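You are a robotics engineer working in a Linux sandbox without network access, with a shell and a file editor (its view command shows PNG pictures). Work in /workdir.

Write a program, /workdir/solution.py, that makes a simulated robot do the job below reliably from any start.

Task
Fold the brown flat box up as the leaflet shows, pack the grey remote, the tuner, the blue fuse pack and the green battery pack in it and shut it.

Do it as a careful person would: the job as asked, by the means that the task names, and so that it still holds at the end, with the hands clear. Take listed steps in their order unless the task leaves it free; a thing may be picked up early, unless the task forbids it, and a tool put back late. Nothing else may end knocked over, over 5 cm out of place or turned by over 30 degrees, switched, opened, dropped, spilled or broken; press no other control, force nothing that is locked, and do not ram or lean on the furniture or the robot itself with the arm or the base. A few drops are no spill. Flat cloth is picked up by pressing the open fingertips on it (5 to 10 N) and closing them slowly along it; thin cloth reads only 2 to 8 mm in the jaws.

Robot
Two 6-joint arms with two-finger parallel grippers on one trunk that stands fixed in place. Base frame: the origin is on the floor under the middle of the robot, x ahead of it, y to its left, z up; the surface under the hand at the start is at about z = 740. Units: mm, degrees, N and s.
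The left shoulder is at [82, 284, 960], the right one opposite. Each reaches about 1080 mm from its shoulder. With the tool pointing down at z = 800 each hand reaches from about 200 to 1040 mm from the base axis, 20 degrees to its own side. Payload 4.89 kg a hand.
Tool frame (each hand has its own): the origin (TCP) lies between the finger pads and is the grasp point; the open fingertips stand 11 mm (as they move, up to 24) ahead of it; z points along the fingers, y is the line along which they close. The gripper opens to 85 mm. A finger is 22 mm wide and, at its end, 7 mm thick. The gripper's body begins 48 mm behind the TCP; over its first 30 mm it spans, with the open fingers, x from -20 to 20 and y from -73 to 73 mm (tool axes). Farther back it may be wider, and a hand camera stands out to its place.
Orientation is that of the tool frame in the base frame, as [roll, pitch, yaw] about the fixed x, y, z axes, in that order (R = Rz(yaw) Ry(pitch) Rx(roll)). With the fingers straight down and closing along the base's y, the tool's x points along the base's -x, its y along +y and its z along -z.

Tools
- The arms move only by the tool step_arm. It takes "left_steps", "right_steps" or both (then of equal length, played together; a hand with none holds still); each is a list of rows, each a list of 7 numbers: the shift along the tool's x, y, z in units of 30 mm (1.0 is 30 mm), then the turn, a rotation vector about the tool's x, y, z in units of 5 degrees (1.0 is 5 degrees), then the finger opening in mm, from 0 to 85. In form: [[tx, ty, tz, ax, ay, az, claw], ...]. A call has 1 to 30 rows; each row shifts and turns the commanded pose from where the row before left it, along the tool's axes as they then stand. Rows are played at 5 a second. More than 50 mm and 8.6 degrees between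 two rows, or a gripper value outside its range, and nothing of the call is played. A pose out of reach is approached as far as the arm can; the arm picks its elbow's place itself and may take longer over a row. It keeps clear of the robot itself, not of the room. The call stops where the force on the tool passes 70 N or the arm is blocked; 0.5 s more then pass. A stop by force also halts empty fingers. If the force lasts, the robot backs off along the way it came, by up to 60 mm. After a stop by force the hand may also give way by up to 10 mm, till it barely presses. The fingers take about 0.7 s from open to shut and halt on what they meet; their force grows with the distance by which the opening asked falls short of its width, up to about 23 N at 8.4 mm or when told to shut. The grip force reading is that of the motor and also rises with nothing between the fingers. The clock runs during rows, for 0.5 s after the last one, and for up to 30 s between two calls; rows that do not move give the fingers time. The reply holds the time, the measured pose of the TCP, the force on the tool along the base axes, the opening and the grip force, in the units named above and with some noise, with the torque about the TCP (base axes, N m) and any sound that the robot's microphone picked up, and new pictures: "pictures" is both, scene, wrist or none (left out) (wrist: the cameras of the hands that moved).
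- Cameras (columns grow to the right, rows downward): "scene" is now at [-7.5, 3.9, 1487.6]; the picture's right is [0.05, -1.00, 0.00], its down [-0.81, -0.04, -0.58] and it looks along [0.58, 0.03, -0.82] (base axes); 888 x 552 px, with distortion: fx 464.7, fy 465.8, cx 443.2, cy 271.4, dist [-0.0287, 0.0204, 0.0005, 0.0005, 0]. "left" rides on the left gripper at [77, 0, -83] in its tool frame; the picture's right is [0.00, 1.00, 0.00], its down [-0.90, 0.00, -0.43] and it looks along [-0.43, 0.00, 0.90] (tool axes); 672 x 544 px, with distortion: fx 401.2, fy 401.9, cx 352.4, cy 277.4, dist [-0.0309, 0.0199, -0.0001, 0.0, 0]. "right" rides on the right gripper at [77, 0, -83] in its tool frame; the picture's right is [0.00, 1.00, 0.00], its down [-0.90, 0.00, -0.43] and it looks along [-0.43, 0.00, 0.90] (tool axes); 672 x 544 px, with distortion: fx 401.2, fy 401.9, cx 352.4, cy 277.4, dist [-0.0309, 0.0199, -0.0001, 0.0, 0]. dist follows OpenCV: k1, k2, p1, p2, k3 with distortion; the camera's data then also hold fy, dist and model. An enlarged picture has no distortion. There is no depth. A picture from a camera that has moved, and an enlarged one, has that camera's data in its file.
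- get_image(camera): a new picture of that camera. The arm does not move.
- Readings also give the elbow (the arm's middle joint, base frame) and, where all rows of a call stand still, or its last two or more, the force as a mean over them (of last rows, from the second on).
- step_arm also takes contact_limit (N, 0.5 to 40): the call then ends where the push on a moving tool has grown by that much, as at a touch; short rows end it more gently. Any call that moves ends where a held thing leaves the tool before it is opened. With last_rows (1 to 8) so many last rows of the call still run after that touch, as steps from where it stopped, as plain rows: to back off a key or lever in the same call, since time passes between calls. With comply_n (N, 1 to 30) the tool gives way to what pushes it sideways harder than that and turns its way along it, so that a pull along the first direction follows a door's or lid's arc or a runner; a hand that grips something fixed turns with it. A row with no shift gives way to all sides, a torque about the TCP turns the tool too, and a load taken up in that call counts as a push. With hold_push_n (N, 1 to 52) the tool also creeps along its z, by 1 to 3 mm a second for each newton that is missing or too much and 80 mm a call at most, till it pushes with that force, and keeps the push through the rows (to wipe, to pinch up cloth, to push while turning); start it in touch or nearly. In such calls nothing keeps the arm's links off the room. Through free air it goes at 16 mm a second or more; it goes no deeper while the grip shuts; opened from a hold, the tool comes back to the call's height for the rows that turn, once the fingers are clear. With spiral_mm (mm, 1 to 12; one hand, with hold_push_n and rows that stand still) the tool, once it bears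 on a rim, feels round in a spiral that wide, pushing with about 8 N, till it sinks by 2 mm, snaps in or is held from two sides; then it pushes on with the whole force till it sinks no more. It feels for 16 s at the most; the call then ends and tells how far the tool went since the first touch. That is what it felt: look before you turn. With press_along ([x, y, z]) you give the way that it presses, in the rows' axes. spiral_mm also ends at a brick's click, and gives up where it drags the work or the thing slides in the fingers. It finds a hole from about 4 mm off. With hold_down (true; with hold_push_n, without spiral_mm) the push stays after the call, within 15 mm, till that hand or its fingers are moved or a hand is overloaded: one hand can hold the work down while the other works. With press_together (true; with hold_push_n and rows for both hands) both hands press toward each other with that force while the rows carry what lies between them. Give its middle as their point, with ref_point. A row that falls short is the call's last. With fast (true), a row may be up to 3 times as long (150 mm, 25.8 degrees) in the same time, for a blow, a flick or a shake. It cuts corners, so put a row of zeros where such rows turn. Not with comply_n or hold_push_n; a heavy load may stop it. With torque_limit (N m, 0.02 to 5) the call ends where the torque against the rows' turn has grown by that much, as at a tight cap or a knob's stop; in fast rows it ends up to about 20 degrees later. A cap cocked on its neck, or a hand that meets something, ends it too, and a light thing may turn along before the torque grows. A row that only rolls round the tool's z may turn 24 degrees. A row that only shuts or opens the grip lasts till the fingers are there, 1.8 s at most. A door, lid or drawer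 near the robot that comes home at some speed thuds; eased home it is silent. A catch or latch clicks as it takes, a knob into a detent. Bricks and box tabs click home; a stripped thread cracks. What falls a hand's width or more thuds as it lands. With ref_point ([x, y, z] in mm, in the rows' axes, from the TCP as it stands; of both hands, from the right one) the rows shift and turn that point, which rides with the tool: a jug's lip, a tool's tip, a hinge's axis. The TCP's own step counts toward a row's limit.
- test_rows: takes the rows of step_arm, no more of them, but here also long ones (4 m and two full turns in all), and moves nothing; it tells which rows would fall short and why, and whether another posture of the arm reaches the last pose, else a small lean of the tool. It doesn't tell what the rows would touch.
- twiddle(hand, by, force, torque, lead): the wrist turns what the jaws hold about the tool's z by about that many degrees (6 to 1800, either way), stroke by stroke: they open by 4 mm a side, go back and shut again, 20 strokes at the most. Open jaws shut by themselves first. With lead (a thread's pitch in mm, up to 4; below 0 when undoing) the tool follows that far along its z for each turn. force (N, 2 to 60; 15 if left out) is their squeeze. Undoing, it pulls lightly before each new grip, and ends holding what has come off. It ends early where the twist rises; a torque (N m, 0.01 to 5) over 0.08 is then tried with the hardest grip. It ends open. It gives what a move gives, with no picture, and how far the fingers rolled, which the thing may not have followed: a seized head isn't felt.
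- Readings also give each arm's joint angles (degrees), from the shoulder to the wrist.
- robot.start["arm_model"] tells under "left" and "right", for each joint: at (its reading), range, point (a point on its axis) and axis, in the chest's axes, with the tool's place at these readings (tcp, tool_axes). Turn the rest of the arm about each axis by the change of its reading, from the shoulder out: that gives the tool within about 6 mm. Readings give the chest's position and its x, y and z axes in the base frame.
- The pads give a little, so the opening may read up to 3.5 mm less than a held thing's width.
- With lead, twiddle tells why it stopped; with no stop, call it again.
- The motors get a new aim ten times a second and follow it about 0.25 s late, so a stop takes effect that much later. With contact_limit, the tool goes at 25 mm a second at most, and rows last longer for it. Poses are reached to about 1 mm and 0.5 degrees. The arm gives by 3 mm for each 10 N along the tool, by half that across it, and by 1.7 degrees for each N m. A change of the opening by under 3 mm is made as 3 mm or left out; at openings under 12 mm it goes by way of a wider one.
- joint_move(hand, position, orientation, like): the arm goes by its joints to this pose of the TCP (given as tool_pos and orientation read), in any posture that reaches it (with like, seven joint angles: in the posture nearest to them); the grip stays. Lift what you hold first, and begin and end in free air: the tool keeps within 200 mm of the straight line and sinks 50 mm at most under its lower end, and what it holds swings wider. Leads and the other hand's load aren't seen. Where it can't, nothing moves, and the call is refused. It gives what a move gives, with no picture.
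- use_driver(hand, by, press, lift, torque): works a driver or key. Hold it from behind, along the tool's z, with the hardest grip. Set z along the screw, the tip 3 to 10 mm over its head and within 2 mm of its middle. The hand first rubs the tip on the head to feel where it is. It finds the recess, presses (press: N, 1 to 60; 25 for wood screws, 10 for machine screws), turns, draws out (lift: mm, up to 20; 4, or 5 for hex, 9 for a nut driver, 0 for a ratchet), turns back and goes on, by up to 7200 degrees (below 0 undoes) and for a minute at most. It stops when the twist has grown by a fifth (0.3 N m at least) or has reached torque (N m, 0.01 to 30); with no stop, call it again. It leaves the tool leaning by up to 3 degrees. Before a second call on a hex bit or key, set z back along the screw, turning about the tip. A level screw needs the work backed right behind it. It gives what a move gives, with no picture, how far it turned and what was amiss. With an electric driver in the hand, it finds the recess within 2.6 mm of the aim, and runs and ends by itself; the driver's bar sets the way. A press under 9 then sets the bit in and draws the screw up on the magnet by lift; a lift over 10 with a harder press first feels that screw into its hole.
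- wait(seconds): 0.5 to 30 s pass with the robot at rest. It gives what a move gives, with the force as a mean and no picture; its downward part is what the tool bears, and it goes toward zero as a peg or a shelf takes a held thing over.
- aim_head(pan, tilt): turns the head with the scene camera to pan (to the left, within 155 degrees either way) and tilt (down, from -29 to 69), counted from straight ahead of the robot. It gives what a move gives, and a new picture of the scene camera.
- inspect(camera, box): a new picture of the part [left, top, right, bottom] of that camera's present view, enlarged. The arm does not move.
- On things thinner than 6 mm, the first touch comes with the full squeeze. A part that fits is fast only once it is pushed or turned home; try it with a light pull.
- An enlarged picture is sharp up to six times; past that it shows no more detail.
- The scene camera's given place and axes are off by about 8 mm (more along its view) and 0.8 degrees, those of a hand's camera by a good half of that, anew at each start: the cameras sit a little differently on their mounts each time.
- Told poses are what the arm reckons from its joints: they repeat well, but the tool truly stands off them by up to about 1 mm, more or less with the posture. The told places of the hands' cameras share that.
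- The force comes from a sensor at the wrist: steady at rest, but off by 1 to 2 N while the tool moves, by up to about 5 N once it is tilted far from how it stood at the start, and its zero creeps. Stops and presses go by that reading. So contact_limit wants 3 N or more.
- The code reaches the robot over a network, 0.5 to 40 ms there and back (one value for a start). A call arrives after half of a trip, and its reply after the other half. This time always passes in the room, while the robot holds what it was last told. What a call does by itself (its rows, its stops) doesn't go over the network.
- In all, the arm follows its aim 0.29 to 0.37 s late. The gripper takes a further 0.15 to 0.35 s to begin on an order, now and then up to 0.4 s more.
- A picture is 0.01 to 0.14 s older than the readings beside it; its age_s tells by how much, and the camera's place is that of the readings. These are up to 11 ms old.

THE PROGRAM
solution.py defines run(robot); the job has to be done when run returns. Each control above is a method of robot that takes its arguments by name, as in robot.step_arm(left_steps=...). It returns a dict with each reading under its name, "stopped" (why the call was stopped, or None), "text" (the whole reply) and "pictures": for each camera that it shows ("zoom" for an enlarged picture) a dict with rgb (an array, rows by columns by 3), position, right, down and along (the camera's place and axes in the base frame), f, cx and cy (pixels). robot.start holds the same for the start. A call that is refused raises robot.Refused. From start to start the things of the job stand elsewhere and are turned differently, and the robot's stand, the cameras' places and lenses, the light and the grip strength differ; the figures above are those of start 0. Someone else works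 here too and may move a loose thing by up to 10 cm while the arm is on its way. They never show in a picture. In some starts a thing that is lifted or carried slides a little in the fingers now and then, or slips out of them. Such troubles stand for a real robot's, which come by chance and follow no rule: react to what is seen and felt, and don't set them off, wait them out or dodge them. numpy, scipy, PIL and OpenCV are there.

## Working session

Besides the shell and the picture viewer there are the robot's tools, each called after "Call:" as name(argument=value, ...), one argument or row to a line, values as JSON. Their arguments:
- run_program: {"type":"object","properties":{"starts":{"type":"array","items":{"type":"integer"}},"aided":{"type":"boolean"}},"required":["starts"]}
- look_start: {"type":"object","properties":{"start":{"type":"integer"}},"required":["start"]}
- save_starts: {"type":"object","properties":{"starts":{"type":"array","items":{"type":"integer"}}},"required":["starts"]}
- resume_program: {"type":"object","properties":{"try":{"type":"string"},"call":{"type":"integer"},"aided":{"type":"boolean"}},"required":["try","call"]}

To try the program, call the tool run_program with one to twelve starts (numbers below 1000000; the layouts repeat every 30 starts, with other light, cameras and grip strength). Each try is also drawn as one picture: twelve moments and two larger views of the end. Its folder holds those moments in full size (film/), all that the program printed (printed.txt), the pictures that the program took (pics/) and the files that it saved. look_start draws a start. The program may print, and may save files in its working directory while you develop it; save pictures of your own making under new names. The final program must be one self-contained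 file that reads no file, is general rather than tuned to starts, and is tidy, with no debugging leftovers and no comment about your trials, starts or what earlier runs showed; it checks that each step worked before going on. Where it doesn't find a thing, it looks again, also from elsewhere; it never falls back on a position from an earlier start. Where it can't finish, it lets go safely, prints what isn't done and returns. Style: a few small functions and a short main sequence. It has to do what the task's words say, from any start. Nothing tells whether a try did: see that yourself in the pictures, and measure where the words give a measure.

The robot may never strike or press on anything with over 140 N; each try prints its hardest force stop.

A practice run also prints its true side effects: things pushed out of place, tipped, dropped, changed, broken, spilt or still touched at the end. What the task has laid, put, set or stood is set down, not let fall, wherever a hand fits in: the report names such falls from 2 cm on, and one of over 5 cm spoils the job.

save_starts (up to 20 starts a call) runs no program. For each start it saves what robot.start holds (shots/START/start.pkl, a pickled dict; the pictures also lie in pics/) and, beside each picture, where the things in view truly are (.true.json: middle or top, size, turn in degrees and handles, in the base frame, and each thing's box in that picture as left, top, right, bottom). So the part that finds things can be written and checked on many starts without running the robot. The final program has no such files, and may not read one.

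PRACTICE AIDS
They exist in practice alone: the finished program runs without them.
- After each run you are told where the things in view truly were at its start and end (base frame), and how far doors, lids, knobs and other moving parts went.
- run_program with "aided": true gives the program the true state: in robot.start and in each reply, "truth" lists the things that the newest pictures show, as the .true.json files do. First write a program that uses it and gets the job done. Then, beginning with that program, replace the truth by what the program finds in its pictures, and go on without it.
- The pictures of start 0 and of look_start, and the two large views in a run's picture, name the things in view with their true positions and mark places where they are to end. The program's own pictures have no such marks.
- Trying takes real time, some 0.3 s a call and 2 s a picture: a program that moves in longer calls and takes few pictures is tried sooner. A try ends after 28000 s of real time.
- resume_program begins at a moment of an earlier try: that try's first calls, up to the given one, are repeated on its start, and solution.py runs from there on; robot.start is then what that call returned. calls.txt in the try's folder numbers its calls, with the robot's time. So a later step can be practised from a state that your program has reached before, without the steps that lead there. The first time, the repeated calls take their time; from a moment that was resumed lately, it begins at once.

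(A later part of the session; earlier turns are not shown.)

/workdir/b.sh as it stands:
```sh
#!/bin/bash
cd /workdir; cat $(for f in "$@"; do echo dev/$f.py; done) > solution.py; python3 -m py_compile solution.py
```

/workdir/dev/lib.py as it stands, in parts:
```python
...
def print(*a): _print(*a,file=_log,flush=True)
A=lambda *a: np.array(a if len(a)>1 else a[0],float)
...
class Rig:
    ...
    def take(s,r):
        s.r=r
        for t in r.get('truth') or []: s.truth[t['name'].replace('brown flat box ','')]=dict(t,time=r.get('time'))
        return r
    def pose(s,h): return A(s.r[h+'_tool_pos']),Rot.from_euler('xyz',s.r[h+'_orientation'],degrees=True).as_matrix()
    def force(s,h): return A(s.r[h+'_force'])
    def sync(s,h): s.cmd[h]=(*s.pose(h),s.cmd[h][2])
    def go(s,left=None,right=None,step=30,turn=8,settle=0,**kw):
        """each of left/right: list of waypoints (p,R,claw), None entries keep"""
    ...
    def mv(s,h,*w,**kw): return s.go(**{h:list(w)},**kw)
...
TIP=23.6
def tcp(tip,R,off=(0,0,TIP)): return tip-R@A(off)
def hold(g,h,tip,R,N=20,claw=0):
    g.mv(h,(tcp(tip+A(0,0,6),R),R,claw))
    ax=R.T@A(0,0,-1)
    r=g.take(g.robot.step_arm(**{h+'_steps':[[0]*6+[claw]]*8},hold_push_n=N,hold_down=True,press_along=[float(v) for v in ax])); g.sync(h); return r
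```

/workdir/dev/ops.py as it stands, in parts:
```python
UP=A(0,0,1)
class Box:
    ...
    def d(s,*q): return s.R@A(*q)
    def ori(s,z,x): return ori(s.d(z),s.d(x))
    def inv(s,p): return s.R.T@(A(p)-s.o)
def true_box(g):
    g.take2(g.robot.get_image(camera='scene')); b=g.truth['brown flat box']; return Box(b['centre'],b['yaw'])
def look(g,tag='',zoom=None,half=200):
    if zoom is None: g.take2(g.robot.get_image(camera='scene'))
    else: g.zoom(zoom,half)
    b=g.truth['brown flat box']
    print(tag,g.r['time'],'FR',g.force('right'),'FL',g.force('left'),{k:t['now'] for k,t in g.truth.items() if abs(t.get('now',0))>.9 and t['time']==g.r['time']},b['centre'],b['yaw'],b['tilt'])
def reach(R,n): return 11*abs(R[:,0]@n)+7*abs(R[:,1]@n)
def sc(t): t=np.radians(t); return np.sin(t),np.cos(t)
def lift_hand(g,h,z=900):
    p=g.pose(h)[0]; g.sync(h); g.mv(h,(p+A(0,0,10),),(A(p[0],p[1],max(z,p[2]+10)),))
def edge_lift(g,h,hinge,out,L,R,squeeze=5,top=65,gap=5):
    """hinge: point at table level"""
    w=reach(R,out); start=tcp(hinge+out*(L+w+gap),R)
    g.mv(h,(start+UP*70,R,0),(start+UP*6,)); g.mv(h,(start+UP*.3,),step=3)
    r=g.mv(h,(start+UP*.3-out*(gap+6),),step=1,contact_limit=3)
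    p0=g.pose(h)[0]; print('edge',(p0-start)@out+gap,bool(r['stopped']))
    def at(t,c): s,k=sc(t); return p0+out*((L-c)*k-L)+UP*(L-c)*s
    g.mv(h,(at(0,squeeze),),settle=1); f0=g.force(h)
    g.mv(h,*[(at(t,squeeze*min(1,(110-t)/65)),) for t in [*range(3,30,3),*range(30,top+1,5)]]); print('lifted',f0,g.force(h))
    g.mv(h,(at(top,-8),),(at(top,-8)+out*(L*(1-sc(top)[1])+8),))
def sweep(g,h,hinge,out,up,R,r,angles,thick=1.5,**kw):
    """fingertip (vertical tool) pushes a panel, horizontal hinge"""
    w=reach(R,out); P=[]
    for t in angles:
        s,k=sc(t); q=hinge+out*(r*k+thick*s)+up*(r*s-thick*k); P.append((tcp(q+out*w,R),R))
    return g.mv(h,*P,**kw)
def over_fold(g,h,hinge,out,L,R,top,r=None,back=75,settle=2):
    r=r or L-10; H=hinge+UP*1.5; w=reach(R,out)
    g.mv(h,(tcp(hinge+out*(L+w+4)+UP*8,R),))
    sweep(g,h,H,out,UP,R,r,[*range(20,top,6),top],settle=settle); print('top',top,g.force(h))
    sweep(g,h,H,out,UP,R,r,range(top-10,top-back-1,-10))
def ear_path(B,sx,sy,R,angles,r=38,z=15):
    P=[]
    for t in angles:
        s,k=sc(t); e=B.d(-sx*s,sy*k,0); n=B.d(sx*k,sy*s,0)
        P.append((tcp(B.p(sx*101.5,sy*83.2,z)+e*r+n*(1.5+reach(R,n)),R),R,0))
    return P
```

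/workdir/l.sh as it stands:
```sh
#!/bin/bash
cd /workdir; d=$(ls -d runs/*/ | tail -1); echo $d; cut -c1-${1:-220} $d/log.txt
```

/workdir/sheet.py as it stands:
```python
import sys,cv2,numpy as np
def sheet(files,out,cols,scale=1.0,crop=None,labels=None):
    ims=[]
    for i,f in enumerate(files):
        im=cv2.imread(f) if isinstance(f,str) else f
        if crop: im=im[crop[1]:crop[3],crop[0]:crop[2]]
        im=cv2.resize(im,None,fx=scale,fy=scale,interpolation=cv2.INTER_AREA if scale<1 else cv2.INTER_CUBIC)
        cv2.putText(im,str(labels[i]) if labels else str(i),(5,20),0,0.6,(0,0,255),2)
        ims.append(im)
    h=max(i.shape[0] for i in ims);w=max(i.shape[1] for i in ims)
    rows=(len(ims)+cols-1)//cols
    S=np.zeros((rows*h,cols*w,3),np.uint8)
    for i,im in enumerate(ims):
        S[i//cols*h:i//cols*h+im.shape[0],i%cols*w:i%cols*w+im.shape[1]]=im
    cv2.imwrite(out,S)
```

Call:
run_program(
  starts=[0],
  aided=true,
)

```text
start 0: the program ran to its end; ended at 165 s after 83 calls; force stops 1, the hardest at 70 N; side effects: flat box lid is still touched; picture: runs/009_start0/film.png
truly, at the start (base frame, mm): brown flat box middle [499.0, -30.0, 741.0], turned 4.0 degrees; grey remote middle [445.0, -311.0, 749.0], turned -52.0 degrees; brown flat box inside top [499.0, -28.0, 743.0], turned 4.0 degrees; tuner middle [598.0, -258.0, 748.0], turned -133.0 degrees; blue fuse pack middle [585.0, 486.0, 751.0], turned -156.0 degrees; green battery pack middle [593.0, 410.0, 749.0], turned -44.0 degrees; brown flat box wall top middle [509.0, -168.0, 741.0], turned to -0.0 degrees (shut 90.0, open 0.0); brown flat box inner wall middle [511.0, -194.0, 741.0], turned to -0.0 degrees (shut 90.0, open 0.0); brown flat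 box front wall middle [507.0, -140.0, 741.0], turned to -0.0 degrees (shut 90.0, open 0.0); brown flat box right front ear middle [632.0, -133.0, 741.0], turned to -0.0 degrees (shut 90.0, open 0.0); brown flat box left front ear middle [382.0, -151.0, 741.0], turned to -0.0 degrees (shut 90.0, open 0.0); brown flat box right side middle [624.0, -20.0, 741.0], turned to 0.0 degrees (shut 90.0, open 0.0); brown flat box right lid wing middle [598.0, 198.0, 741.0], turned to 0.0 degrees (shut 90.0, open 0.0); brown flat box lid flap middle [475.0, 287.0, 741.0], turned to 0.0 degrees (shut 90.0, open 0.0); brown flat box left side middle [373.0, -39.0, 741.0], turned to 0.0 degrees (shut 90.0, open 0.0); brown flat box back wall middle [491.0, 81.0, 741.0], turned to -0.0 degrees (shut 90.0, open 0.0)
truly, at the end (base frame, mm): brown flat box middle [499.0, -30.0, 742.0], turned 4.0 degrees; blue fuse pack middle [585.0, 486.0, 751.0], turned -156.0 degrees; green battery pack middle [593.0, 410.0, 749.0], turned -44.0 degrees; brown flat box right lid wing middle [598.0, 197.0, 742.0], turned to 0.4 degrees (shut 90.0, open 0.0); brown flat box lid middle [483.0, 185.0, 741.0], turned to 0.0 degrees (shut 90.0, open 0.0); brown flat box back wall middle [491.0, 80.0, 742.0], turned to -0.0 degrees (shut 90.0, open 0.0); brown flat box left lid wing middle [368.0, 180.0, 742.0], turned to 0.2 degrees (shut 90.0, open 0.0); brown flat box right back ear middle [603.0, 87.0, 763.0], turned to -13.6 degrees (shut 90.0, open 0.0); brown flat box left back ear middle [366.0, 71.0, 742.0], turned to 0.0 degrees (shut 90.0, open 0.0); brown flat box lid flap middle [476.0, 286.0, 742.0], turned to 0.0 degrees (shut 90.0, open 0.0); brown flat box left side middle [373.0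, -39.0, 742.0], turned to 0.0 degrees (shut 90.0, open 0.0); brown flat box right side middle [605.0, -23.0, 765.0], turned to 77.3 degrees (shut 90.0, open 0.0); brown flat box front wall middle [506.0, -141.0, 742.0], turned to 0.0 degrees (shut 90.0, open 0.0); leaflet middle [818.0, 3.0, 873.0], turned -85.0 degrees; brown flat box left front ear middle [381.0, -151.0, 742.0], turned to 0.0 degrees (shut 90.0, open 0.0); brown flat box wall top middle [508.0, -168.0, 741.0], turned to 0.0 degrees (shut 90.0, open 0.0)
truly, parts that move: brown flat box wall top turns from 90 (shut) to 0 (open) degrees: -0 at the start, -0 to -0 on the way, 0 at the end; brown flat box inner wall turns from 90 (shut) to 0 (open) degrees: -0 at the start, -0 to -0 on the way, -0 at the end; brown flat box front wall turns from 90 (shut) to 0 (open) degrees: -0 at the start, -0 to -0 on the way, 0 at the end; brown flat box right front ear turns from 90 (shut) to 0 (open) degrees: -0 at the start, -30.6 to 154.7 on the way, 85.4 at the end; brown flat box left front ear turns from 90 (shut) to 0 (open) degrees: -0 at the start, -0 to -0 on the way, 0 at the end; brown flat box right side turns from 90 (shut) to 0 (open) degrees: 0 at the start, 0 to 148 on the way, 77.3 at the end; brown flat box right lid wing turns from 90 (shut) to 0 (open) degrees: 0 at the start, 0 to 0.4 on the way, 0.4 at the end; brown flat box lid flap turns from 90 (shut) to 0 (open) degrees: 0 at the start, 0 to 0 on the way, 0 at the end
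```

```bash
cd /workdir; ./l.sh
```

```text
runs/009_start0/
edge -0.1788730725410268 True
lifted [12.2  1.7  1. ] [ 7.9 -0.2  4.9]
lift 18.4 FR [ 0.  -0.1  0. ] FL [-7.6  2.1 40.5] {'right side': 28.2} [499.0, -30.0, 741.0] 4.0 0
top 130 [ 3.3 -0.6  2.9]
130 27.5 FR [0.2 0.3 0.5] FL [-7.   2.  40.1] {'right side': 66.4} [499.0, -30.0, 741.0] 4.0 0
at 130 31.2 FR [ 3.9 -0.6  2.2] FL [-6.8  1.5 40.1] {'right side': 128.1} [499.0, -30.0, 741.0] 4.0 0
rest 33.3 FR [-0.1  0.5  0.5] FL [-6.5  1.  39.8] {'right side': 69.2} [499.0, -30.0, 741.0] 4.0 0
at 130 52.5 FR [ 3.8 -0.9  1.3] FL [-5.9  1.5 40.1] {'right side': 129.3} [500.0, -30.0, 741.0] 4.0 0
rest 54.5 FR [ 0.  -0.1  0.3] FL [-5.7  1.5 40.3] {'right side': 76.7} [500.0, -30.0, 741.0] 4.0 0
at 160 59.2 FR [ 9.9 -1.1 14.4] FL [-5.1  1.6 39.8] {'right front ear': -30.6, 'right side': 148.0, 'right back ear': -30.5} [500.0, -30.0, 741.0] 4.0 0
rest 61.9 FR [ 0.2 -0.2  0.7] FL [-5.3  1.4 40. ] {'right front ear': -13.6, 'right side': 82.5, 'right back ear': -13.6} [500.0, -30.0, 741.0] 4.0 0
ear 90 71.8 FR [ 0.8 -0.9  0.4] FL [-4.8  1.2 39.9] {'right front ear': 101.8, 'right side': 91.4, 'right back ear': -13.6} [500.0, -31.0, 741.0] 4.0 0
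rest 74.2 FR [ 0.  -0.5 -0.2] FL [-4.9  1.1 39.8] {'right front ear': 51.4, 'right side': 82.7, 'right back ear': -13.6} [500.0, -31.0, 741.0] 4.0 0
ear 120 79.9 FR [ 0.3 -0.5  0.8] FL [-2.8  0.  39.4] {'right front ear': 122.0, 'right side': 82.0, 'right back ear': -13.6} [500.0, -31.0, 741.0] 4.0 0
rest 82.4 FR [-0.2  0.7  0.1] FL [-2.7 -0.2 39.5] {'right front ear': 63.1, 'right side': 77.9, 'right back ear': -13.6} [500.0, -31.0, 741.0] 4.0 0
ear 140 87.7 FR [ 0.2 -0.3  0.5] FL [-2.6 -0.2 39.1] {'right front ear': 136.3, 'right side': 79.5, 'right back ear': -13.6} [500.0, -31.0, 741.0] 4.0 0
rest 90.2 FR [0.3 0.5 0.4] FL [-2.9  0.2 39.7] {'right front ear': 72.7, 'right side': 78.4, 'right back ear': -13.6} [500.0, -31.0, 741.0] 4.0 0
ear 150 95.1 FR [ 0.4 -0.7 -0.4] FL [-2.7 -0.3 39.4] {'right front ear': 145.2, 'right side': 78.0, 'right back ear': -13.6} [500.0, -31.0, 741.0] 4.0 0
rest 97.6 FR [-0.2  1.1  0.1] FL [-2.4 -0.1 39.5] {'right front ear': 79.9, 'right side': 77.9, 'right back ear': -13.6} [500.0, -31.0, 741.0] 4.0 0
ear 160 102.5 FR [-0.2  0.1  0.7] FL [-2.2 -0.1 39.2] {'right front ear': 154.7, 'right side': 77.3, 'right back ear': -13.6} [500.0, -31.0, 741.0] 4.0 0
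rest 105.0 FR [0.  0.4 0.6] FL [-2.4  0.  39.5] {'right front ear': 90.7, 'right side': 77.3, 'right back ear': -13.6} [500.0, -31.0, 741.0] 4.0 0
STOP stopped in row 5 (left hand): the force on the tool passed its limit at 70 N (the readings are from after the stop); the commanded pose is now the measured one
edge 4.608559369108008 True
lifted [2.2 0.7 3. ] [-0.1  0.4  0.2]
lift 125.9 FR [-2.   1.6  1.2] FL [-0.5  0.4  0.6] {'right side': 77.3, 'right back ear': -13.6} [499.0, -30.0, 742.0] 4.0 0
top 130 [0.4 0.2 0.3]
130 134.1 FR [-1.2  1.5  1. ] FL [-0.5  0.2  0.5] {'right front ear': 85.4, 'right side': 77.3, 'right back ear': -13.6} [499.0, -30.0, 742.0] 4.0 0
at 150 138.4 FR [-1.2  1.5  0.9] FL [0.  0.3 1. ] {'right front ear': 85.4, 'right side': 77.3, 'right back ear': -13.6} [499.0, -30.0, 742.0] 4.0 0
rest 140.9 FR [-1.6  1.4  1. ] FL [-0.6  0.3  0.4] {'right front ear': 85.4, 'right side': 77.3, 'right back ear': -13.6} [499.0, -30.0, 742.0] 4.0 0
at 160 145.6 FR [-1.4  1.6  1.1] FL [0.2 0.3 1. ] {'right front ear': 85.4, 'right side': 77.3, 'right back ear': -13.6} [499.0, -30.0, 742.0] 4.0 0
rest 148.3 FR [-1.8  1.5  1.1] FL [-0.7 -0.1  0.4] {'right front ear': 85.4, 'right side': 77.3, 'right back ear': -13.6} [499.0, -30.0, 742.0] 4.0 0
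at 170 153.4 FR [-1.3  1.6  1.3] FL [0.1 0.1 0.4] {'right front ear': 85.4, 'right side': 77.3, 'right back ear': -13.6} [499.0, -30.0, 742.0] 4.0 0
rest 156.2 FR [-1.7  1.7  0.7] FL [-0.7  0.1  0. ] {'right front ear': 85.4, 'right side': 77.3, 'right back ear': -13.6} [499.0, -30.0, 742.0] 4.0 0
at 180 161.5 FR [-1.4  1.6  0.6] FL [-1.3  0.1  2.8] {'right front ear': 85.4, 'right side': 77.3, 'right back ear': -13.6} [499.0, -30.0, 742.0] 4.0 0
rest 164.6 FR [-1.9  1.4  1. ] FL [-0.4  0.1  0.7] {'right front ear': 85.4, 'right side': 77.3, 'right back ear': -13.6} [499.0, -30.0, 742.0] 4.0 0
```

```bash
cd /workdir; d=runs/009_start0; grep -n "" $d/calls.txt | sed -n 53,64p; ls $d/film; ls $d/pics | grep png | tr '\n' ' '; python3 -c "
from sheet import *
import glob
f=sorted(glob.glob('$d/pics/*scene.png'))
sheet([f[-13],f[-10]],'pics/a.png',2,1.4,crop=(150,30,650,400))
"
```

```text
53:53 108.5 s get_image
54:54 111.8 s step_arm
55:55 113.2 s step_arm
56:56 115.5 s step_arm
57:57 117.3 s step_arm
58:58 118.1 s step_arm
59:59 119.5 s step_arm
60:60 120.6 s step_arm
61:61 124.6 s step_arm
62:62 125.9 s step_arm
63:63 125.9 s get_image
64:64 127.0 s step_arm
00_0s.png
01_18s.png
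02_31s.png
03_52s.png
04_72s.png
05_80s.png
06_90s.png
07_105s.png
08_126s.png
09_138s.png
10_153s.png
11_165s.png
000_left.png 000_right.png 000_scene.png 001_scene.png 014_scene.png 019_scene.png 021_scene.png 023_scene.png 027_scene.png 029_scene.png 031_scene.png 033_scene.png 038_scene.png 040_scene.png 043_scene.png 045_scene.png 048_scene.png 050_scene.png 052_scene.png 054_scene.png 056_scene.png 058_scene.png 061_scene.png 073_scene.png 078_scene.png 080_scene.png 082_scene.png 084_scene.png 086_scene.png 088_scene.png 090_scene.png 092_scene.png 094_scene.png 
```

View /workdir/pics/a.png

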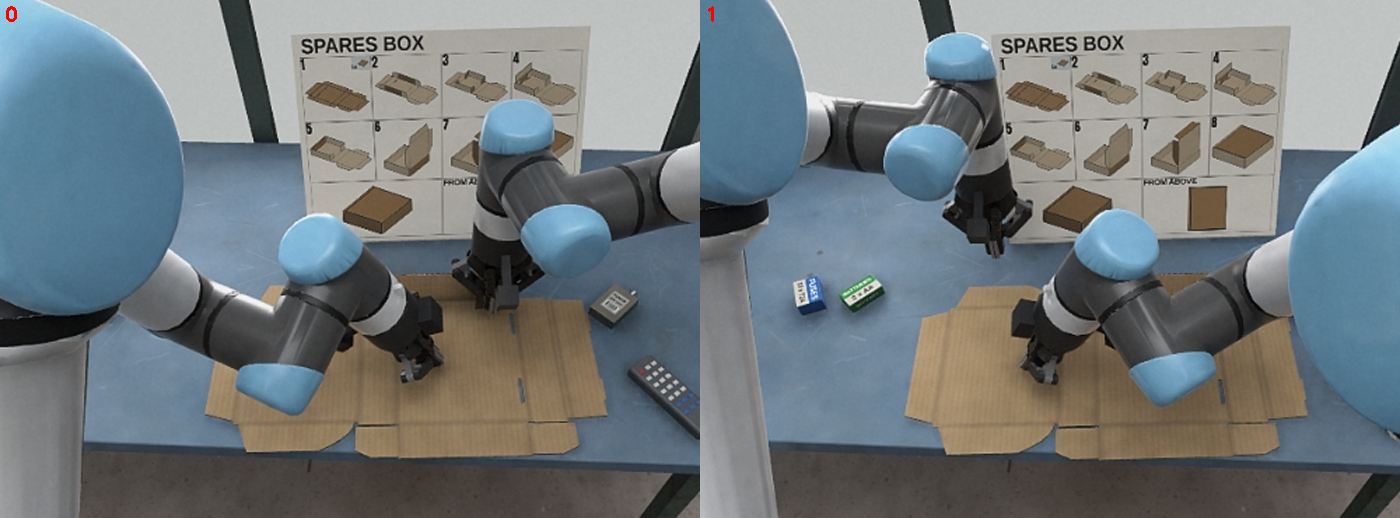

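```bash
cd /workdir; python3 - <<'E'
s=open('dev/ops.py').read()
a=s.index('def lift_hand'); b=s.index('def edge_lift')
s=s[:a]+'''def lift_hand(g,h,z=900):
    p=g.cmd[h][0]; g.mv(h,(p+A(0,0,20),),(A(p[0],p[1],max(z,p[2]+25)),),settle=1); g.sync(h)
'''+s[b:]
s=s.replace("g.mv(h,(start+UP*70,R,0),(start+UP*6,)); g.mv(h,(start+UP*.3,),step=3)","g.mv(h,(start+UP*70,R,0),(start+UP*6,),settle=1); g.sync(h); g.mv(h,(start+UP*.3,),step=3)")
s=s.replace("back=75,settle=2):","back=85,settle=2,wait=0):").replace("print('top',top,g.force(h))","wait and g.take(g.robot.wait(seconds=wait)); print('top',top,g.force(h))")
s+='''
def ext(w): return TIP-(56.94-np.sqrt(57.15**2-(w/2-4.9)**2))*.906
def fold_ear(g,B,h,sx,sy,R,top=150):
    P=ear_path(B,sx,sy,R,[-40]); g.mv(h,(P[0][0]+UP*60,R,0),P[0])
    g.mv(h,*ear_path(B,sx,sy,R,[*range(-40,top,10),top]),settle=2)
    P=ear_path(B,sx,sy,R,range(top,30,-15)); g.mv(h,*P,(P[-1][0]+UP*60,))
def roll_pose(B,P,w,tau,X=0):
    s,k=sc(tau); R=B.ori([0,s,-k],[-1,0,0]); e=B.d(0,k,s)
    return (B.p(X,-86.5+P[0],P[1])-e*w/2-R[:,2]*ext(w),R,w)
def roll_point(al,tau,r=33):
    s,k=sc(al); s2,k2=sc(al/2); st,kt=sc(tau)
    C=A(7*s2+r*s-1.5*k,49.5+7*k2+r*k+1.5*s)
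    return C-7*A(kt,st) if al+tau<90 else C
'''
open('dev/ops.py','w').write(s)
E
cat > dev/e4.py <<'E'
def run(robot):
    g=Rig(robot); B=true_box(g); F,L=B.F,B.L
    RL=B.ori([0,-0.45,-1],[0,1,0]); RH=B.ori([0,0.45,-1],[0,-1,0]); RV=B.ori([0,0,-1],[-1,0,0])
    g.go(**{F:(tcp(B.p(0,-40,60),RH),RH,0),L:(tcp(B.p(166,30,100),RV),RV,0)})
    hold(g,F,B.p(0,-40,3),RH,35)
    for sx,w in ((1,30),(-1,10)):
        H=B.p(sx*101.5,20,0); o=B.d(sx,0,0)
        edge_lift(g,L,H,o,48,RV); over_fold(g,L,H,o,48,RV,158,wait=w); lift_hand(g,L,860); look(g,'side')
    for sx in (-1,1): fold_ear(g,B,L,sx,1,RV)
    lift_hand(g,L); lift_hand(g,F); look(g,'back ears')
    g.go(**{F:(tcp(B.p(120,-130,120),RV),RV,0),L:(tcp(B.p(0,40,120),RL),RL,0)})
    hold(g,L,B.p(0,40,3),RL,35)
    for sx in (1,-1): fold_ear(g,B,F,sx,-1,RV)
    lift_hand(g,F); look(g,'front ears',B.p(0,-30,20))
    edge_lift(g,F,B.p(0,-86.5,0),B.d(0,-1,0),99.5,RV,squeeze=3,top=60); look(g,'front lifted',B.p(0,-80,20))
E
./b.sh lib ops e4
```

```text
(no output)
```

Call:
run_program(
  starts=[0],
  aided=true,
)

```text
start 0: the program ran to its end; ended at 160 s after 57 calls; force stops 0; side effects: flat box is still touched; picture: runs/010_start0/film.png
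truly, at the start (base frame, mm): brown flat box middle [499.0, -30.0, 741.0], turned 4.0 degrees; grey remote middle [445.0, -311.0, 749.0], turned -52.0 degrees; brown flat box inside top [499.0, -28.0, 743.0], turned 4.0 degrees; tuner middle [598.0, -258.0, 748.0], turned -133.0 degrees; blue fuse pack middle [585.0, 486.0, 751.0], turned -156.0 degrees; green battery pack middle [593.0, 410.0, 749.0], turned -44.0 degrees; brown flat box wall top middle [509.0, -168.0, 741.0], turned to -0.0 degrees (shut 90.0, open 0.0); brown flat box inner wall middle [511.0, -194.0, 741.0], turned to -0.0 degrees (shut 90.0, open 0.0); brown flat box front wall middle [507.0, -140.0, 741.0], turned to -0.0 degrees (shut 90.0, open 0.0); brown flat box right front ear middle [632.0, -133.0, 741.0], turned to -0.0 degrees (shut 90.0, open 0.0); brown flat box left front ear middle [382.0, -151.0, 741.0], turned to -0.0 degrees (shut 90.0, open 0.0); brown flat box right side middle [624.0, -20.0, 741.0], turned to 0.0 degrees (shut 90.0, open 0.0); brown flat box right lid wing middle [598.0, 198.0, 741.0], turned to 0.0 degrees (shut 90.0, open 0.0); brown flat box lid flap middle [475.0, 287.0, 741.0], turned to 0.0 degrees (shut 90.0, open 0.0); brown flat box left side middle [373.0, -39.0, 741.0], turned to 0.0 degrees (shut 90.0, open 0.0); brown flat box back wall middle [491.0, 81.0, 741.0], turned to -0.0 degrees (shut 90.0, open 0.0)
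truly, at the end (base frame, mm): brown flat box middle [503.0, -31.0, 741.0], turned 4.0 degrees; grey remote middle [445.0, -311.0, 749.0], turned -52.0 degrees; brown flat box inside top [502.0, -29.0, 743.0], turned 4.0 degrees; tuner middle [598.0, -258.0, 748.0], turned -133.0 degrees; blue fuse pack middle [585.0, 486.0, 751.0], turned -156.0 degrees; green battery pack middle [593.0, 410.0, 749.0], turned -44.0 degrees; brown flat box back wall middle [496.0, 80.0, 742.0], turned to 0.0 degrees (shut 90.0, open 0.0); brown flat box right back ear middle [574.0, 64.0, 767.0], turned to 76.0 degrees (shut 90.0, open 0.0); brown flat box right side middle [605.0, -24.0, 766.0], turned to 86.1 degrees (shut 90.0, open 0.0); brown flat box inner wall middle [513.0, -195.0, 742.0], turned to -0.3 degrees (shut 90.0, open 0.0); brown flat box wall top middle [511.0, -168.0, 742.0], turned to -0.3 degrees (shut 90.0, open 0.0); brown flat box left side middle [377.0, -38.0, 742.0], turned to 0.1 degrees (shut 90.0, open 0.0); brown flat box left back ear middle [370.0, 72.0, 742.0], turned to 0.0 degrees (shut 90.0, open 0.0); brown flat box front wall middle [510.0, -141.0, 742.0], turned to 0.3 degrees (shut 90.0, open 0.0); brown flat box right front ear middle [583.0, -116.0, 767.0], turned to 76.0 degrees (shut 90.0, open 0.0); brown flat box lid middle [489.0, 185.0, 742.0], turned to -0.0 degrees (shut 90.0, open 0.0)
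truly, parts that move: brown flat box wall top turns from 90 (shut) to 0 (open) degrees: -0 at the start, -0.3 to -0 on the way, -0.3 at the end; brown flat box inner wall turns from 90 (shut) to 0 (open) degrees: -0 at the start, -0.3 to -0 on the way, -0.3 at the end; brown flat box front wall turns from 90 (shut) to 0 (open) degrees: -0 at the start, -0 to 0.3 on the way, 0.3 at the end; brown flat box right front ear turns from 90 (shut) to 0 (open) degrees: -0 at the start, -47.8 to 145 on the way, 76 at the end; brown flat box left front ear turns from 90 (shut) to 0 (open) degrees: -0 at the start, -0 to -0 on the way, 0 at the end; brown flat box right side turns from 90 (shut) to 0 (open) degrees: 0 at the start, 0 to 151.4 on the way, 86.1 at the end; brown flat box right lid wing turns from 90 (shut) to 0 (open) degrees: 0 at the start, 0 to 0 on the way, 0 at the end; brown flat box lid flap turns from 90 (shut) to 0 (open) degrees: 0 at the start, 0 to 0 on the way, 0 at the end
```

```bash
cd /workdir; ./l.sh 300
```

```text
runs/010_start0/
edge -0.3603793314321866 True
lifted [12.3  1.9  0. ] [6.6 2.1 5. ]
top 158 [4.5 1.8 8.1]
side 61.2 FR [-7.2  0.3 34. ] FL [-0.1  0.2 -0.5] {'right front ear': -25.5, 'right side': 90.5, 'right back ear': -25.5} [499.0, -30.0, 741.0] 4.0 0
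edge 0.3638601786195341 True
lifted [-11.1   3.2   4.3] [-0.6  0.2  0.2]
top 158 [-0.5  0.6  0.7]
side 95.6 FR [-3.3  0.5 35.2] FL [-0.1  0.1 -0.1] {'right front ear': -25.5, 'right side': 90.4, 'right back ear': -25.5} [501.0, -30.0, 741.0] 4.0 0
back ears 118.7 FR [-1.2  1.2 -1.1] FL [-0.3  0.7  0.1] {'right front ear': -25.5, 'right side': 85.5, 'right back ear': 76.0} [501.0, -30.0, 742.0] 4.0 0
front ears 148.4 FR [0.5 0.6 0.2] FL [-4.1  0.6 35. ] {'right front ear': 76.0, 'right side': 86.1, 'right back ear': 76.0} [502.0, -31.0, 741.0] 4.0 0
edge 1.0980151153452988 True
lifted [ 1.8 -6.3  0.3] [ 0.2  0.7 -0.5]
front lifted 160.0 FR [0.7 0.3 0.3] FL [-3.7  1.7 35. ] {'right front ear': 76.0, 'right side': 86.1, 'right back ear': 76.0} [503.0, -31.0, 741.0] 4.0 0
```

```bash
cd /workdir; tail -14 runs/010_start0/calls.txt | tr '\n' ';'; cat > dev/e5.py <<'E'
def run(robot):
    g=Rig(robot); B=true_box(g); F,L=B.F,B.L; h=F
    def st(tag): print(tag,B.inv(g.pose(h)[0])-A(0,0,TIP),'cmd',B.inv(g.cmd[h][0])-A(0,0,TIP),B.R.T@g.force(h),g.r[h+'_finger_gap'],g.r[h+'_orientation'])
    out=B.d(0,-1,0); Ln=99.5
    for R in (B.ori([0,0,-1],[-1,0,0]),B.ori([0,0,-1],[0,-1,0])):
        w=reach(R,out); start=tcp(B.p(0,-86.5,0)+out*(Ln+w+7),R)
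        g.mv(h,(start+UP*110,R,0),(start+UP*6,),settle=1); g.sync(h); st('above')
        g.mv(h,(start-UP*3,),step=2,contact_limit=3); st('table')
        g.mv(h,(g.cmd[h][0]-out*14,),step=1,contact_limit=3); st('edge'); p0=g.pose(h)[0]
        def at(t,c): s,k=sc(t); return p0+out*((Ln-c)*k-Ln)+UP*(Ln-c)*s
        g.mv(h,(at(0,3),),settle=1); st('sq')
        for t in (1,2,4,7,10,14):
            g.mv(h,(at(t,3),),step=3); st(t)
        look(g)
        g.mv(h,(at(14,-10),),(at(14,-10)+UP*80,))
E
./b.sh lib ops e5
```

```text
44 139.2 s step_arm;45 144.2 s step_arm;46 146.9 s step_arm;47 148.4 s step_arm;48 148.4 s get_image;49 148.4 s inspect;50 150.9 s step_arm;51 151.9 s step_arm;52 153.8 s step_arm;53 154.9 s step_arm;54 158.7 s step_arm;55 160.0 s step_arm;56 160.0 s get_image;57 160.0 s inspect;
```

Call:
resume_program(
  try="010_start0",
  call=47,
  aided=true,
)

```text
start 0: the program ran to its end; ended at 178 s after 25 calls; force stops 0; side effects: flat box is still touched; picture: runs/011_start0/film.png
truly, at the start (base frame, mm): brown flat box middle [499.0, -30.0, 741.0], turned 4.0 degrees; grey remote middle [445.0, -311.0, 749.0], turned -52.0 degrees; brown flat box inside top [499.0, -28.0, 743.0], turned 4.0 degrees; tuner middle [598.0, -258.0, 748.0], turned -133.0 degrees; blue fuse pack middle [585.0, 486.0, 751.0], turned -156.0 degrees; green battery pack middle [593.0, 410.0, 749.0], turned -44.0 degrees; brown flat box wall top middle [509.0, -168.0, 741.0], turned to -0.0 degrees (shut 90.0, open 0.0); brown flat box inner wall middle [511.0, -194.0, 741.0], turned to -0.0 degrees (shut 90.0, open 0.0); brown flat box front wall middle [507.0, -140.0, 741.0], turned to -0.0 degrees (shut 90.0, open 0.0); brown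 flat box right front ear middle [632.0, -133.0, 741.0], turned to -0.0 degrees (shut 90.0, open 0.0); brown flat box left front ear middle [382.0, -151.0, 741.0], turned to -0.0 degrees (shut 90.0, open 0.0); brown flat box right side middle [624.0, -20.0, 741.0], turned to 0.0 degrees (shut 90.0, open 0.0); brown flat box right lid wing middle [598.0, 198.0, 741.0], turned to 0.0 degrees (shut 90.0, open 0.0); brown flat box lid flap middle [475.0, 287.0, 741.0], turned to 0.0 degrees (shut 90.0, open 0.0); brown flat box left side middle [373.0, -39.0, 741.0], turned to 0.0 degrees (shut 90.0, open 0.0); brown flat box back wall middle [491.0, 81.0, 741.0], turned to -0.0 degrees (shut 90.0, open 0.0)
truly, at the end (base frame, mm): brown flat box middle [503.0, -31.0, 741.0], turned 4.0 degrees; grey remote middle [445.0, -311.0, 749.0], turned -52.0 degrees; brown flat box inside top [503.0, -29.0, 743.0], turned 4.0 degrees; tuner middle [598.0, -258.0, 748.0], turned -133.0 degrees; blue fuse pack middle [585.0, 486.0, 751.0], turned -156.0 degrees; green battery pack middle [593.0, 410.0, 749.0], turned -44.0 degrees; brown flat box back wall middle [496.0, 80.0, 741.0], turned to 0.0 degrees (shut 90.0, open 0.0); brown flat box right back ear middle [574.0, 64.0, 767.0], turned to 76.0 degrees (shut 90.0, open 0.0); brown flat box right side middle [606.0, -24.0, 766.0], turned to 86.1 degrees (shut 90.0, open 0.0); brown flat box left side middle [377.0, -38.0, 742.0], turned to 0.1 degrees (shut 90.0, open 0.0); brown flat box inner wall middle [513.0, -195.0, 742.0], turned to 0.0 degrees (shut 90.0, open 0.0); brown flat box left back ear middle [371.0, 72.0, 742.0], turned to 0.0 degrees (shut 90.0, open 0.0); brown flat box wall top middle [511.0, -169.0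, 741.0], turned to 0.0 degrees (shut 90.0, open 0.0); brown flat box right front ear middle [583.0, -116.0, 767.0], turned to 76.0 degrees (shut 90.0, open 0.0); brown flat box front wall middle [510.0, -141.0, 741.0], turned to -0.0 degrees (shut 90.0, open 0.0); brown flat box lid middle [489.0, 185.0, 741.0], turned to -0.0 degrees (shut 90.0, open 0.0)
truly, parts that move: brown flat box wall top turns from 90 (shut) to 0 (open) degrees: -0 at the start, -0 to -0 on the way, 0 at the end; brown flat box inner wall turns from 90 (shut) to 0 (open) degrees: -0 at the start, -0 to -0 on the way, 0 at the end; brown flat box front wall turns from 90 (shut) to 0 (open) degrees: -0 at the start, -0 to -0 on the way, -0 at the end; brown flat box right front ear turns from 90 (shut) to 0 (open) degrees: -0 at the start, -47.8 to 145 on the way, 76 at the end; brown flat box left front ear turns from 90 (shut) to 0 (open) degrees: -0 at the start, -0 to -0 on the way, 0 at the end; brown flat box right side turns from 90 (shut) to 0 (open) degrees: 0 at the start, 0 to 151.4 on the way, 86.1 at the end; brown flat box right lid wing turns from 90 (shut) to 0 (open) degrees: 0 at the start, 0 to 0 on the way, 0 at the end; brown flat box lid flap turns from 90 (shut) to 0 (open) degrees: 0 at the start, 0 to 0 on the way, 0 at the end
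```

```bash
cd /workdir; ./l.sh 300
```

```text
runs/011_start0/
above [  -0.  -201.     6.3] cmd [  -0.  -201.     6.3] [0.9 0.7 0.6] 0.0 [-179.8, -0.2, -175.9]
table [   0.2 -199.9    0.4] cmd [   0.2 -199.9    0.4] [ 0.1 -0.   0.3] 0.0 [-179.8, -0.1, -175.9]
edge [   0.5 -199.5    0.3] cmd [   0.5 -199.5    0.3] [ 0.4  0.9 -0.1] 0.0 [-179.8, -0.1, -175.9]
sq [  -0.  -196.5    0.2] cmd [   0.5 -196.5    0.3] [ 0.6 -0.7  1.9] 0.0 [-179.8, -0.1, -176.0]
1 [   0.8 -196.3    1.6] cmd [   0.5 -196.5    2. ] [ 0.1 -0.1  0.3] 0.0 [-179.8, -0.2, -175.9]
2 [   0.4 -196.3    2.9] cmd [   0.5 -196.5    3.7] [ 0.8  0.2 -0.3] 0.0 [-179.8, -0.1, -175.9]
4 [   0.5 -196.2    6.5] cmd [   0.5 -196.3    7. ] [ 0.6 -0.  -0.8] 0.0 [-179.8, -0.1, -175.9]
7 [   0.4 -196.2   11.5] cmd [   0.5 -195.8   12.1] [ 0.   0.7 -0.1] 0.0 [-179.8, -0.2, -175.9]
10 [   0.7 -195.4   16.7] cmd [   0.5 -195.1   17.1] [-0.2  0.5 -0.1] 0.0 [-179.8, -0.1, -175.9]
14 [   0.6 -193.4   23.7] cmd [   0.5 -193.7   23.6] [ 1.  -0.5  0.1] 0.0 [-179.8, -0.2, -176.0]
 160.9 FR [ 1.  -0.4  0.1] FL [-3.5  0.2 34.8] {'right back ear': 76.0, 'right side': 86.1, 'right front ear': 76.0} [503.0, -31.0, 741.0] 4.0 0
above [  -0.5 -204.4    6.4] cmd [  -0.5 -204.4    6.4] [0.4 0.5 0.4] 0.0 [179.9, 0.0, -86.3]
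table [   0.1 -203.3    0.4] cmd [   0.1 -203.3    0.4] [0.3 0.4 0.6] 0.0 [179.9, 0.0, -86.3]
edge [  -0.  -202.6    0.4] cmd [  -0.  -202.6    0.4] [1.  0.3 0.5] 0.0 [179.9, 0.0, -86.3]
sq [   1.1 -199.6    0. ] cmd [  -0.  -199.6    0.4] [-0.2 -0.1  1.6] 0.0 [179.9, 0.0, -86.3]
1 [   0.6 -199.4    1.6] cmd [  -0.  -199.6    2.1] [0.2 0.2 0.3] 0.0 [179.9, 0.0, -86.3]
2 [   0.7 -199.5    3.9] cmd [  -0.  -199.5    3.8] [0.3 0.5 0. ] 0.0 [179.9, 0.0, -86.3]
4 [   0.6 -199.1    6.9] cmd [  -0.  -199.4    7.1] [ 0.7 -0.  -0.7] 0.0 [179.9, 0.0, -86.3]
7 [   0.7 -199.4   11.5] cmd [  -0.  -198.9   12.2] [ 0.3 -0.2  0.1] 0.0 [179.9, 0.0, -86.3]
10 [   0.8 -198.6   17.2] cmd [  -0.  -198.1   17.2] [ 0.9 -0.3 -0.1] 0.0 [179.9, 0.0, -86.3]
14 [   0.5 -196.7   23.4] cmd [  -0.  -196.7   23.7] [ 0.8  0.2 -0.4] 0.0 [179.9, 0.0, -86.3]
 176.5 FR [ 0.8  0.3 -0.4] FL [-2.8  0.  34.9] {'right back ear': 76.0, 'right side': 86.1, 'right front ear': 76.0} [503.0, -31.0, 741.0] 4.0 0
```

```bash
cd /workdir; sed -i "s/st('table')/st('table'); g.mv(h,(g.cmd[h][0]+UP*.8,),settle=1); st('off')/" dev/e5.py; ./b.sh lib ops e5
```

```text
(no output)
```

Call:
resume_program(
  try="010_start0",
  call=47,
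  aided=true,
)

```text
start 0: the program ran to its end; ended at 183 s after 27 calls; force stops 0; side effects: flat box is still touched; picture: runs/012_start0/film.png
truly, at the start (base frame, mm): brown flat box middle [499.0, -30.0, 741.0], turned 4.0 degrees; grey remote middle [445.0, -311.0, 749.0], turned -52.0 degrees; brown flat box inside top [499.0, -28.0, 743.0], turned 4.0 degrees; tuner middle [598.0, -258.0, 748.0], turned -133.0 degrees; blue fuse pack middle [585.0, 486.0, 751.0], turned -156.0 degrees; green battery pack middle [593.0, 410.0, 749.0], turned -44.0 degrees; brown flat box wall top middle [509.0, -168.0, 741.0], turned to -0.0 degrees (shut 90.0, open 0.0); brown flat box inner wall middle [511.0, -194.0, 741.0], turned to -0.0 degrees (shut 90.0, open 0.0); brown flat box front wall middle [507.0, -140.0, 741.0], turned to -0.0 degrees (shut 90.0, open 0.0); brown flat box right front ear middle [632.0, -133.0, 741.0], turned to -0.0 degrees (shut 90.0, open 0.0); brown flat box left front ear middle [382.0, -151.0, 741.0], turned to -0.0 degrees (shut 90.0, open 0.0); brown flat box right side middle [624.0, -20.0, 741.0], turned to 0.0 degrees (shut 90.0, open 0.0); brown flat box right lid wing middle [598.0, 198.0, 741.0], turned to 0.0 degrees (shut 90.0, open 0.0); brown flat box lid flap middle [475.0, 287.0, 741.0], turned to 0.0 degrees (shut 90.0, open 0.0); brown flat box left side middle [373.0, -39.0, 741.0], turned to 0.0 degrees (shut 90.0, open 0.0); brown flat box back wall middle [491.0, 81.0, 741.0], turned to -0.0 degrees (shut 90.0, open 0.0)
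truly, at the end (base frame, mm): brown flat box middle [503.0, -30.0, 741.0], turned 4.0 degrees; grey remote middle [445.0, -311.0, 749.0], turned -52.0 degrees; brown flat box inside top [503.0, -29.0, 743.0], turned 4.0 degrees; tuner middle [598.0, -258.0, 748.0], turned -133.0 degrees; blue fuse pack middle [585.0, 486.0, 751.0], turned -156.0 degrees; green battery pack middle [593.0, 410.0, 749.0], turned -44.0 degrees; brown flat box back wall middle [496.0, 80.0, 741.0], turned to 0.0 degrees (shut 90.0, open 0.0); brown flat box right back ear middle [574.0, 64.0, 767.0], turned to 76.0 degrees (shut 90.0, open 0.0); brown flat box right side middle [606.0, -24.0, 766.0], turned to 86.1 degrees (shut 90.0, open 0.0); brown flat box left side middle [377.0, -38.0, 742.0], turned to 0.1 degrees (shut 90.0, open 0.0); brown flat box inner wall middle [513.0, -195.0, 742.0], turned to 0.5 degrees (shut 90.0, open 0.0); brown flat box left back ear middle [371.0, 72.0, 742.0], turned to 0.0 degrees (shut 90.0, open 0.0); brown flat box wall top middle [511.0, -168.0, 742.0], turned to 0.3 degrees (shut 90.0, open 0.0); brown flat box right front ear middle [583.0, -116.0, 767.0], turned to 76.0 degrees (shut 90.0, open 0.0); brown flat box front wall middle [510.0, -141.0, 742.0], turned to 0.0 degrees (shut 90.0, open 0.0); brown flat box lid middle [490.0, 186.0, 742.0], turned to -0.0 degrees (shut 90.0, open 0.0)
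truly, parts that move: brown flat box wall top turns from 90 (shut) to 0 (open) degrees: -0 at the start, -0 to 6 on the way, 0.3 at the end; brown flat box inner wall turns from 90 (shut) to 0 (open) degrees: -0 at the start, -0 to 5.4 on the way, 0.5 at the end; brown flat box front wall turns from 90 (shut) to 0 (open) degrees: -0 at the start, -0 to 7.5 on the way, 0 at the end; brown flat box right front ear turns from 90 (shut) to 0 (open) degrees: -0 at the start, -0 to 76 on the way, 76 at the end; brown flat box left front ear turns from 90 (shut) to 0 (open) degrees: -0 at the start, -0 to -0 on the way, 0 at the end; brown flat box right side turns from 90 (shut) to 0 (open) degrees: 0 at the start, 0 to 86.1 on the way, 86.1 at the end; brown flat box right lid wing turns from 90 (shut) to 0 (open) degrees: 0 at the start, 0 to 0 on the way, 0 at the end; brown flat box lid flap turns from 90 (shut) to 0 (open) degrees: 0 at the start, 0 to 0 on the way, 0 at the end
```

```bash
cd /workdir; ./l.sh 300
```

```text
runs/012_start0/
above [  -0.  -201.     6.3] cmd [  -0.  -201.     6.3] [0.9 0.7 0.6] 0.0 [-179.8, -0.2, -175.9]
table [   0.2 -199.9    0.4] cmd [   0.2 -199.9    0.4] [ 0.1 -0.   0.3] 0.0 [-179.8, -0.1, -175.9]
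off [   0.5 -199.9    0.4] cmd [   0.2 -199.9    1.2] [ 0.2 -0.2  0.5] 0.0 [-179.8, -0.1, -175.9]
edge [   0.6 -191.4    2.6] cmd [   0.6 -191.4    2.6] [2.  0.2 1.9] 0.0 [-179.9, -0.1, -176.0]
sq [   0.2 -190.     2.5] cmd [   0.6 -188.4    2.6] [ 0.3 -2.7  4.3] 0.0 [-179.7, -0.1, -176.0]
1 [   0.1 -189.6    2.8] cmd [   0.6 -188.4    4.3] [ 1.3 -1.4  2.7] 0.0 [-179.7, -0.1, -176.0]
2 [   0.7 -188.6    4.1] cmd [   0.6 -188.4    6. ] [ 0.4  0.2 -0.5] 0.0 [-179.8, -0.2, -175.9]
4 [   0.1 -188.5    7.9] cmd [   0.6 -188.2    9.3] [0.5 0.1 0.1] 0.0 [-179.8, -0.1, -175.9]
7 [  -0.2 -188.3   12.2] cmd [   0.6 -187.7   14.4] [ 0.3  0.4 -0.6] 0.0 [-179.8, -0.2, -175.9]
10 [   0.4 -187.4   17.8] cmd [   0.6 -186.9   19.4] [0.5 0.1 0. ] 0.0 [-179.8, -0.1, -175.9]
14 [   0.2 -185.8   24.1] cmd [   0.6 -185.5   25.9] [ 0.5  0.2 -0.3] 0.0 [-179.8, -0.1, -175.9]
 163.6 FR [ 0.5  0.2 -0.3] FL [-3.5  0.5 34.7] {'right back ear': 76.0, 'right side': 86.1, 'right front ear': 76.0} [503.0, -31.0, 741.0] 4.0 0
above [  -0.5 -204.2    4.3] cmd [  -0.5 -204.2    4.3] [0.3 0.2 0.7] 0.0 [-179.9, 0.1, -86.0]
table [  -0.1 -204.4    0.3] cmd [  -0.1 -204.4    0.3] [-0.1  0.4  0.2] 0.0 [-179.9, 0.1, -86.0]
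off [   0.3 -204.2    0.6] cmd [  -0.1 -204.4    1.1] [ 0.2  0.5 -0.2] 0.0 [-179.8, 0.1, -86.0]
edge [   0.2 -198.1    1.4] cmd [   0.2 -198.1    1.4] [ 1.  -1.1 -0.3] 0.0 [-179.8, 0.0, -86.0]
sq [   0.  -197.8    1.3] cmd [   0.2 -195.1    1.4] [ 0.8 -9.2  1.6] 0.0 [-179.8, -0.4, -86.1]
1 [   0.  -197.7    2.6] cmd [   0.2 -195.1    3.1] [ 1.7 -9.  -0.4] 0.0 [-179.8, -0.5, -86.1]
2 [   0.2 -197.4    3.9] cmd [   0.2 -195.     4.8] [ 2.2 -9.   0. ] 0.0 [-179.8, -0.5, -86.1]
4 [   0.2 -197.     7.4] cmd [   0.2 -194.9    8.1] [ 0.7 -9.  -0.9] 0.0 [-179.8, -0.5, -86.1]
7 [   0.1 -196.4   12.8] cmd [   0.2 -194.4   13.2] [ 1.4 -6.3  0.1] 0.0 [-179.8, -0.3, -86.1]
10 [  -0.1 -195.8   17.6] cmd [   0.2 -193.6   18.2] [ 0.8 -8.1  0.4] 0.0 [-179.8, -0.4, -86.1]
14 [  -0.1 -194.3   24. ] cmd [   0.2 -192.2   24.7] [ 1.  -7.   0.1] 0.0 [-179.8, -0.3, -86.1]
 181.4 FR [ 1.5 -6.9  0.1] FL [-3.   1.8 35. ] {'right back ear': 76.0, 'right side': 86.1, 'right front ear': 76.0, 'front wall': 7.5, 'wall top': 6.0, 'inner wall': 5.4} [503.0, -30.0, 741.0] 4.0 0
```

```bash
cd /workdir; python3 - <<'E'
s=open('dev/ops.py').read()
a=s.index('def edge_lift'); b=s.index('def sweep')
s=s[:a]+'''def edge_lift(g,h,hinge,out,L,R,N=15,top=60):
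    """hinge: point at table level"""
    w=reach(R,out); probe=tcp(hinge+out*min(0,L-60)+out*max(0,L-60)+UP*3,R)
    g.mv(h,(probe+UP*70,R,0),(probe+UP*6,),settle=1); g.sync(h); g.mv(h,(probe-UP*4,),step=3,contact_limit=3)
    z=g.pose(h)[0][2]-3; edge=tcp(hinge+out*(L+w),R); print('card top',z+3-TIP); edge[2]=z+.5
    g.mv(h,(g.cmd[h][0]+UP*6,),(edge+out*6+UP*8,),(edge+out*6+UP*2,),(edge+out*6,),(edge+out*2,),(edge-out*3,),settle=1)
    f=g.force(h)@out; p0=g.pose(h)[0]; c=(p0-g.cmd[h][0])@out+(N-f)/2.8
    print('edge',(p0-edge)@out,'z',p0[2]-z,'f',g.force(h),'c',c); p0[2]=edge[2]
    def at(t,c): s,k=sc(t); return p0+out*((L-c)*k-L)+UP*(L-c)*s
    g.mv(h,(at(0,c),),(at(0,c),),*[(at(t,c*min(1,(110-t)/65)),) for t in [*range(3,30,3),*range(30,top+1,5)]]); print('lifted',g.force(h))
    g.mv(h,(at(top,-8),),(at(top,-8)+out*(L*(1-sc(top)[1])+8),))
'''+s[b:]
s+='''
def roll(g,B,dbg=False):
    F=B.F; tau=30; w=47; st,kt=sc(tau)
    def raise_pose(t,r=86):
        s,k=sc(t); return roll_pose(B,A(-r*k-1.5*s,1.5+r*s-1.5*k)-7*A(kt,st),w,tau)
    p=roll_pose(B,A(-118,22),w,tau)
    g.mv(F,(p[0]+UP*70,p[1],w),p,*[raise_pose(t) for t in range(20,91,7)])
    if dbg: look(g,'raised',B.p(0,-80,40),150)
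    g.mv(F,*[roll_pose(B,roll_point(a,tau),w,tau) for a in range(10,91,10)])
    if dbg: look(g,'90',B.p(0,-80,40),150)
    for a,tau in ((105,26),(120,22),(135,17),(150,12),(160,8),(170,4),(180,0)):
        P=roll_point(a,tau); w1=(P[0]+2.5)/sc(tau)[1]
        if a==180: w1=8
        q=roll_pose(B,P,w1,tau)
        g.mv(F,(q[0],q[1],w),step=5,turn=3); g.mv(F,(None,None,w1)); w=w1
        if dbg: look(g,f'a{a} w={w1:.1f} gap={g.r[F+"_finger_gap"]} {[l for l in g.r["text"].split(chr(10)) if "click" in l]}')
'''
open('dev/ops.py','w').write(s)
s=open('dev/e4.py').read()
s=s.replace("((1,30),(-1,10))","((1,15),(-1,15))").replace("99.5,RV,squeeze=3,top=60)","99.5,B.ori([0,0,-1],[0,-1,0]),N=12,top=55)")
s+='''    B=true_box(g); roll(g,B,True)
    g.mv(F,(None,None,30),settle=2); lift_hand(g,F); look(g,'rolled',B.p(0,-30,20))
'''
open('dev/e4.py','w').write(s)
E
./b.sh lib ops e4
```

```text
(no output)
```

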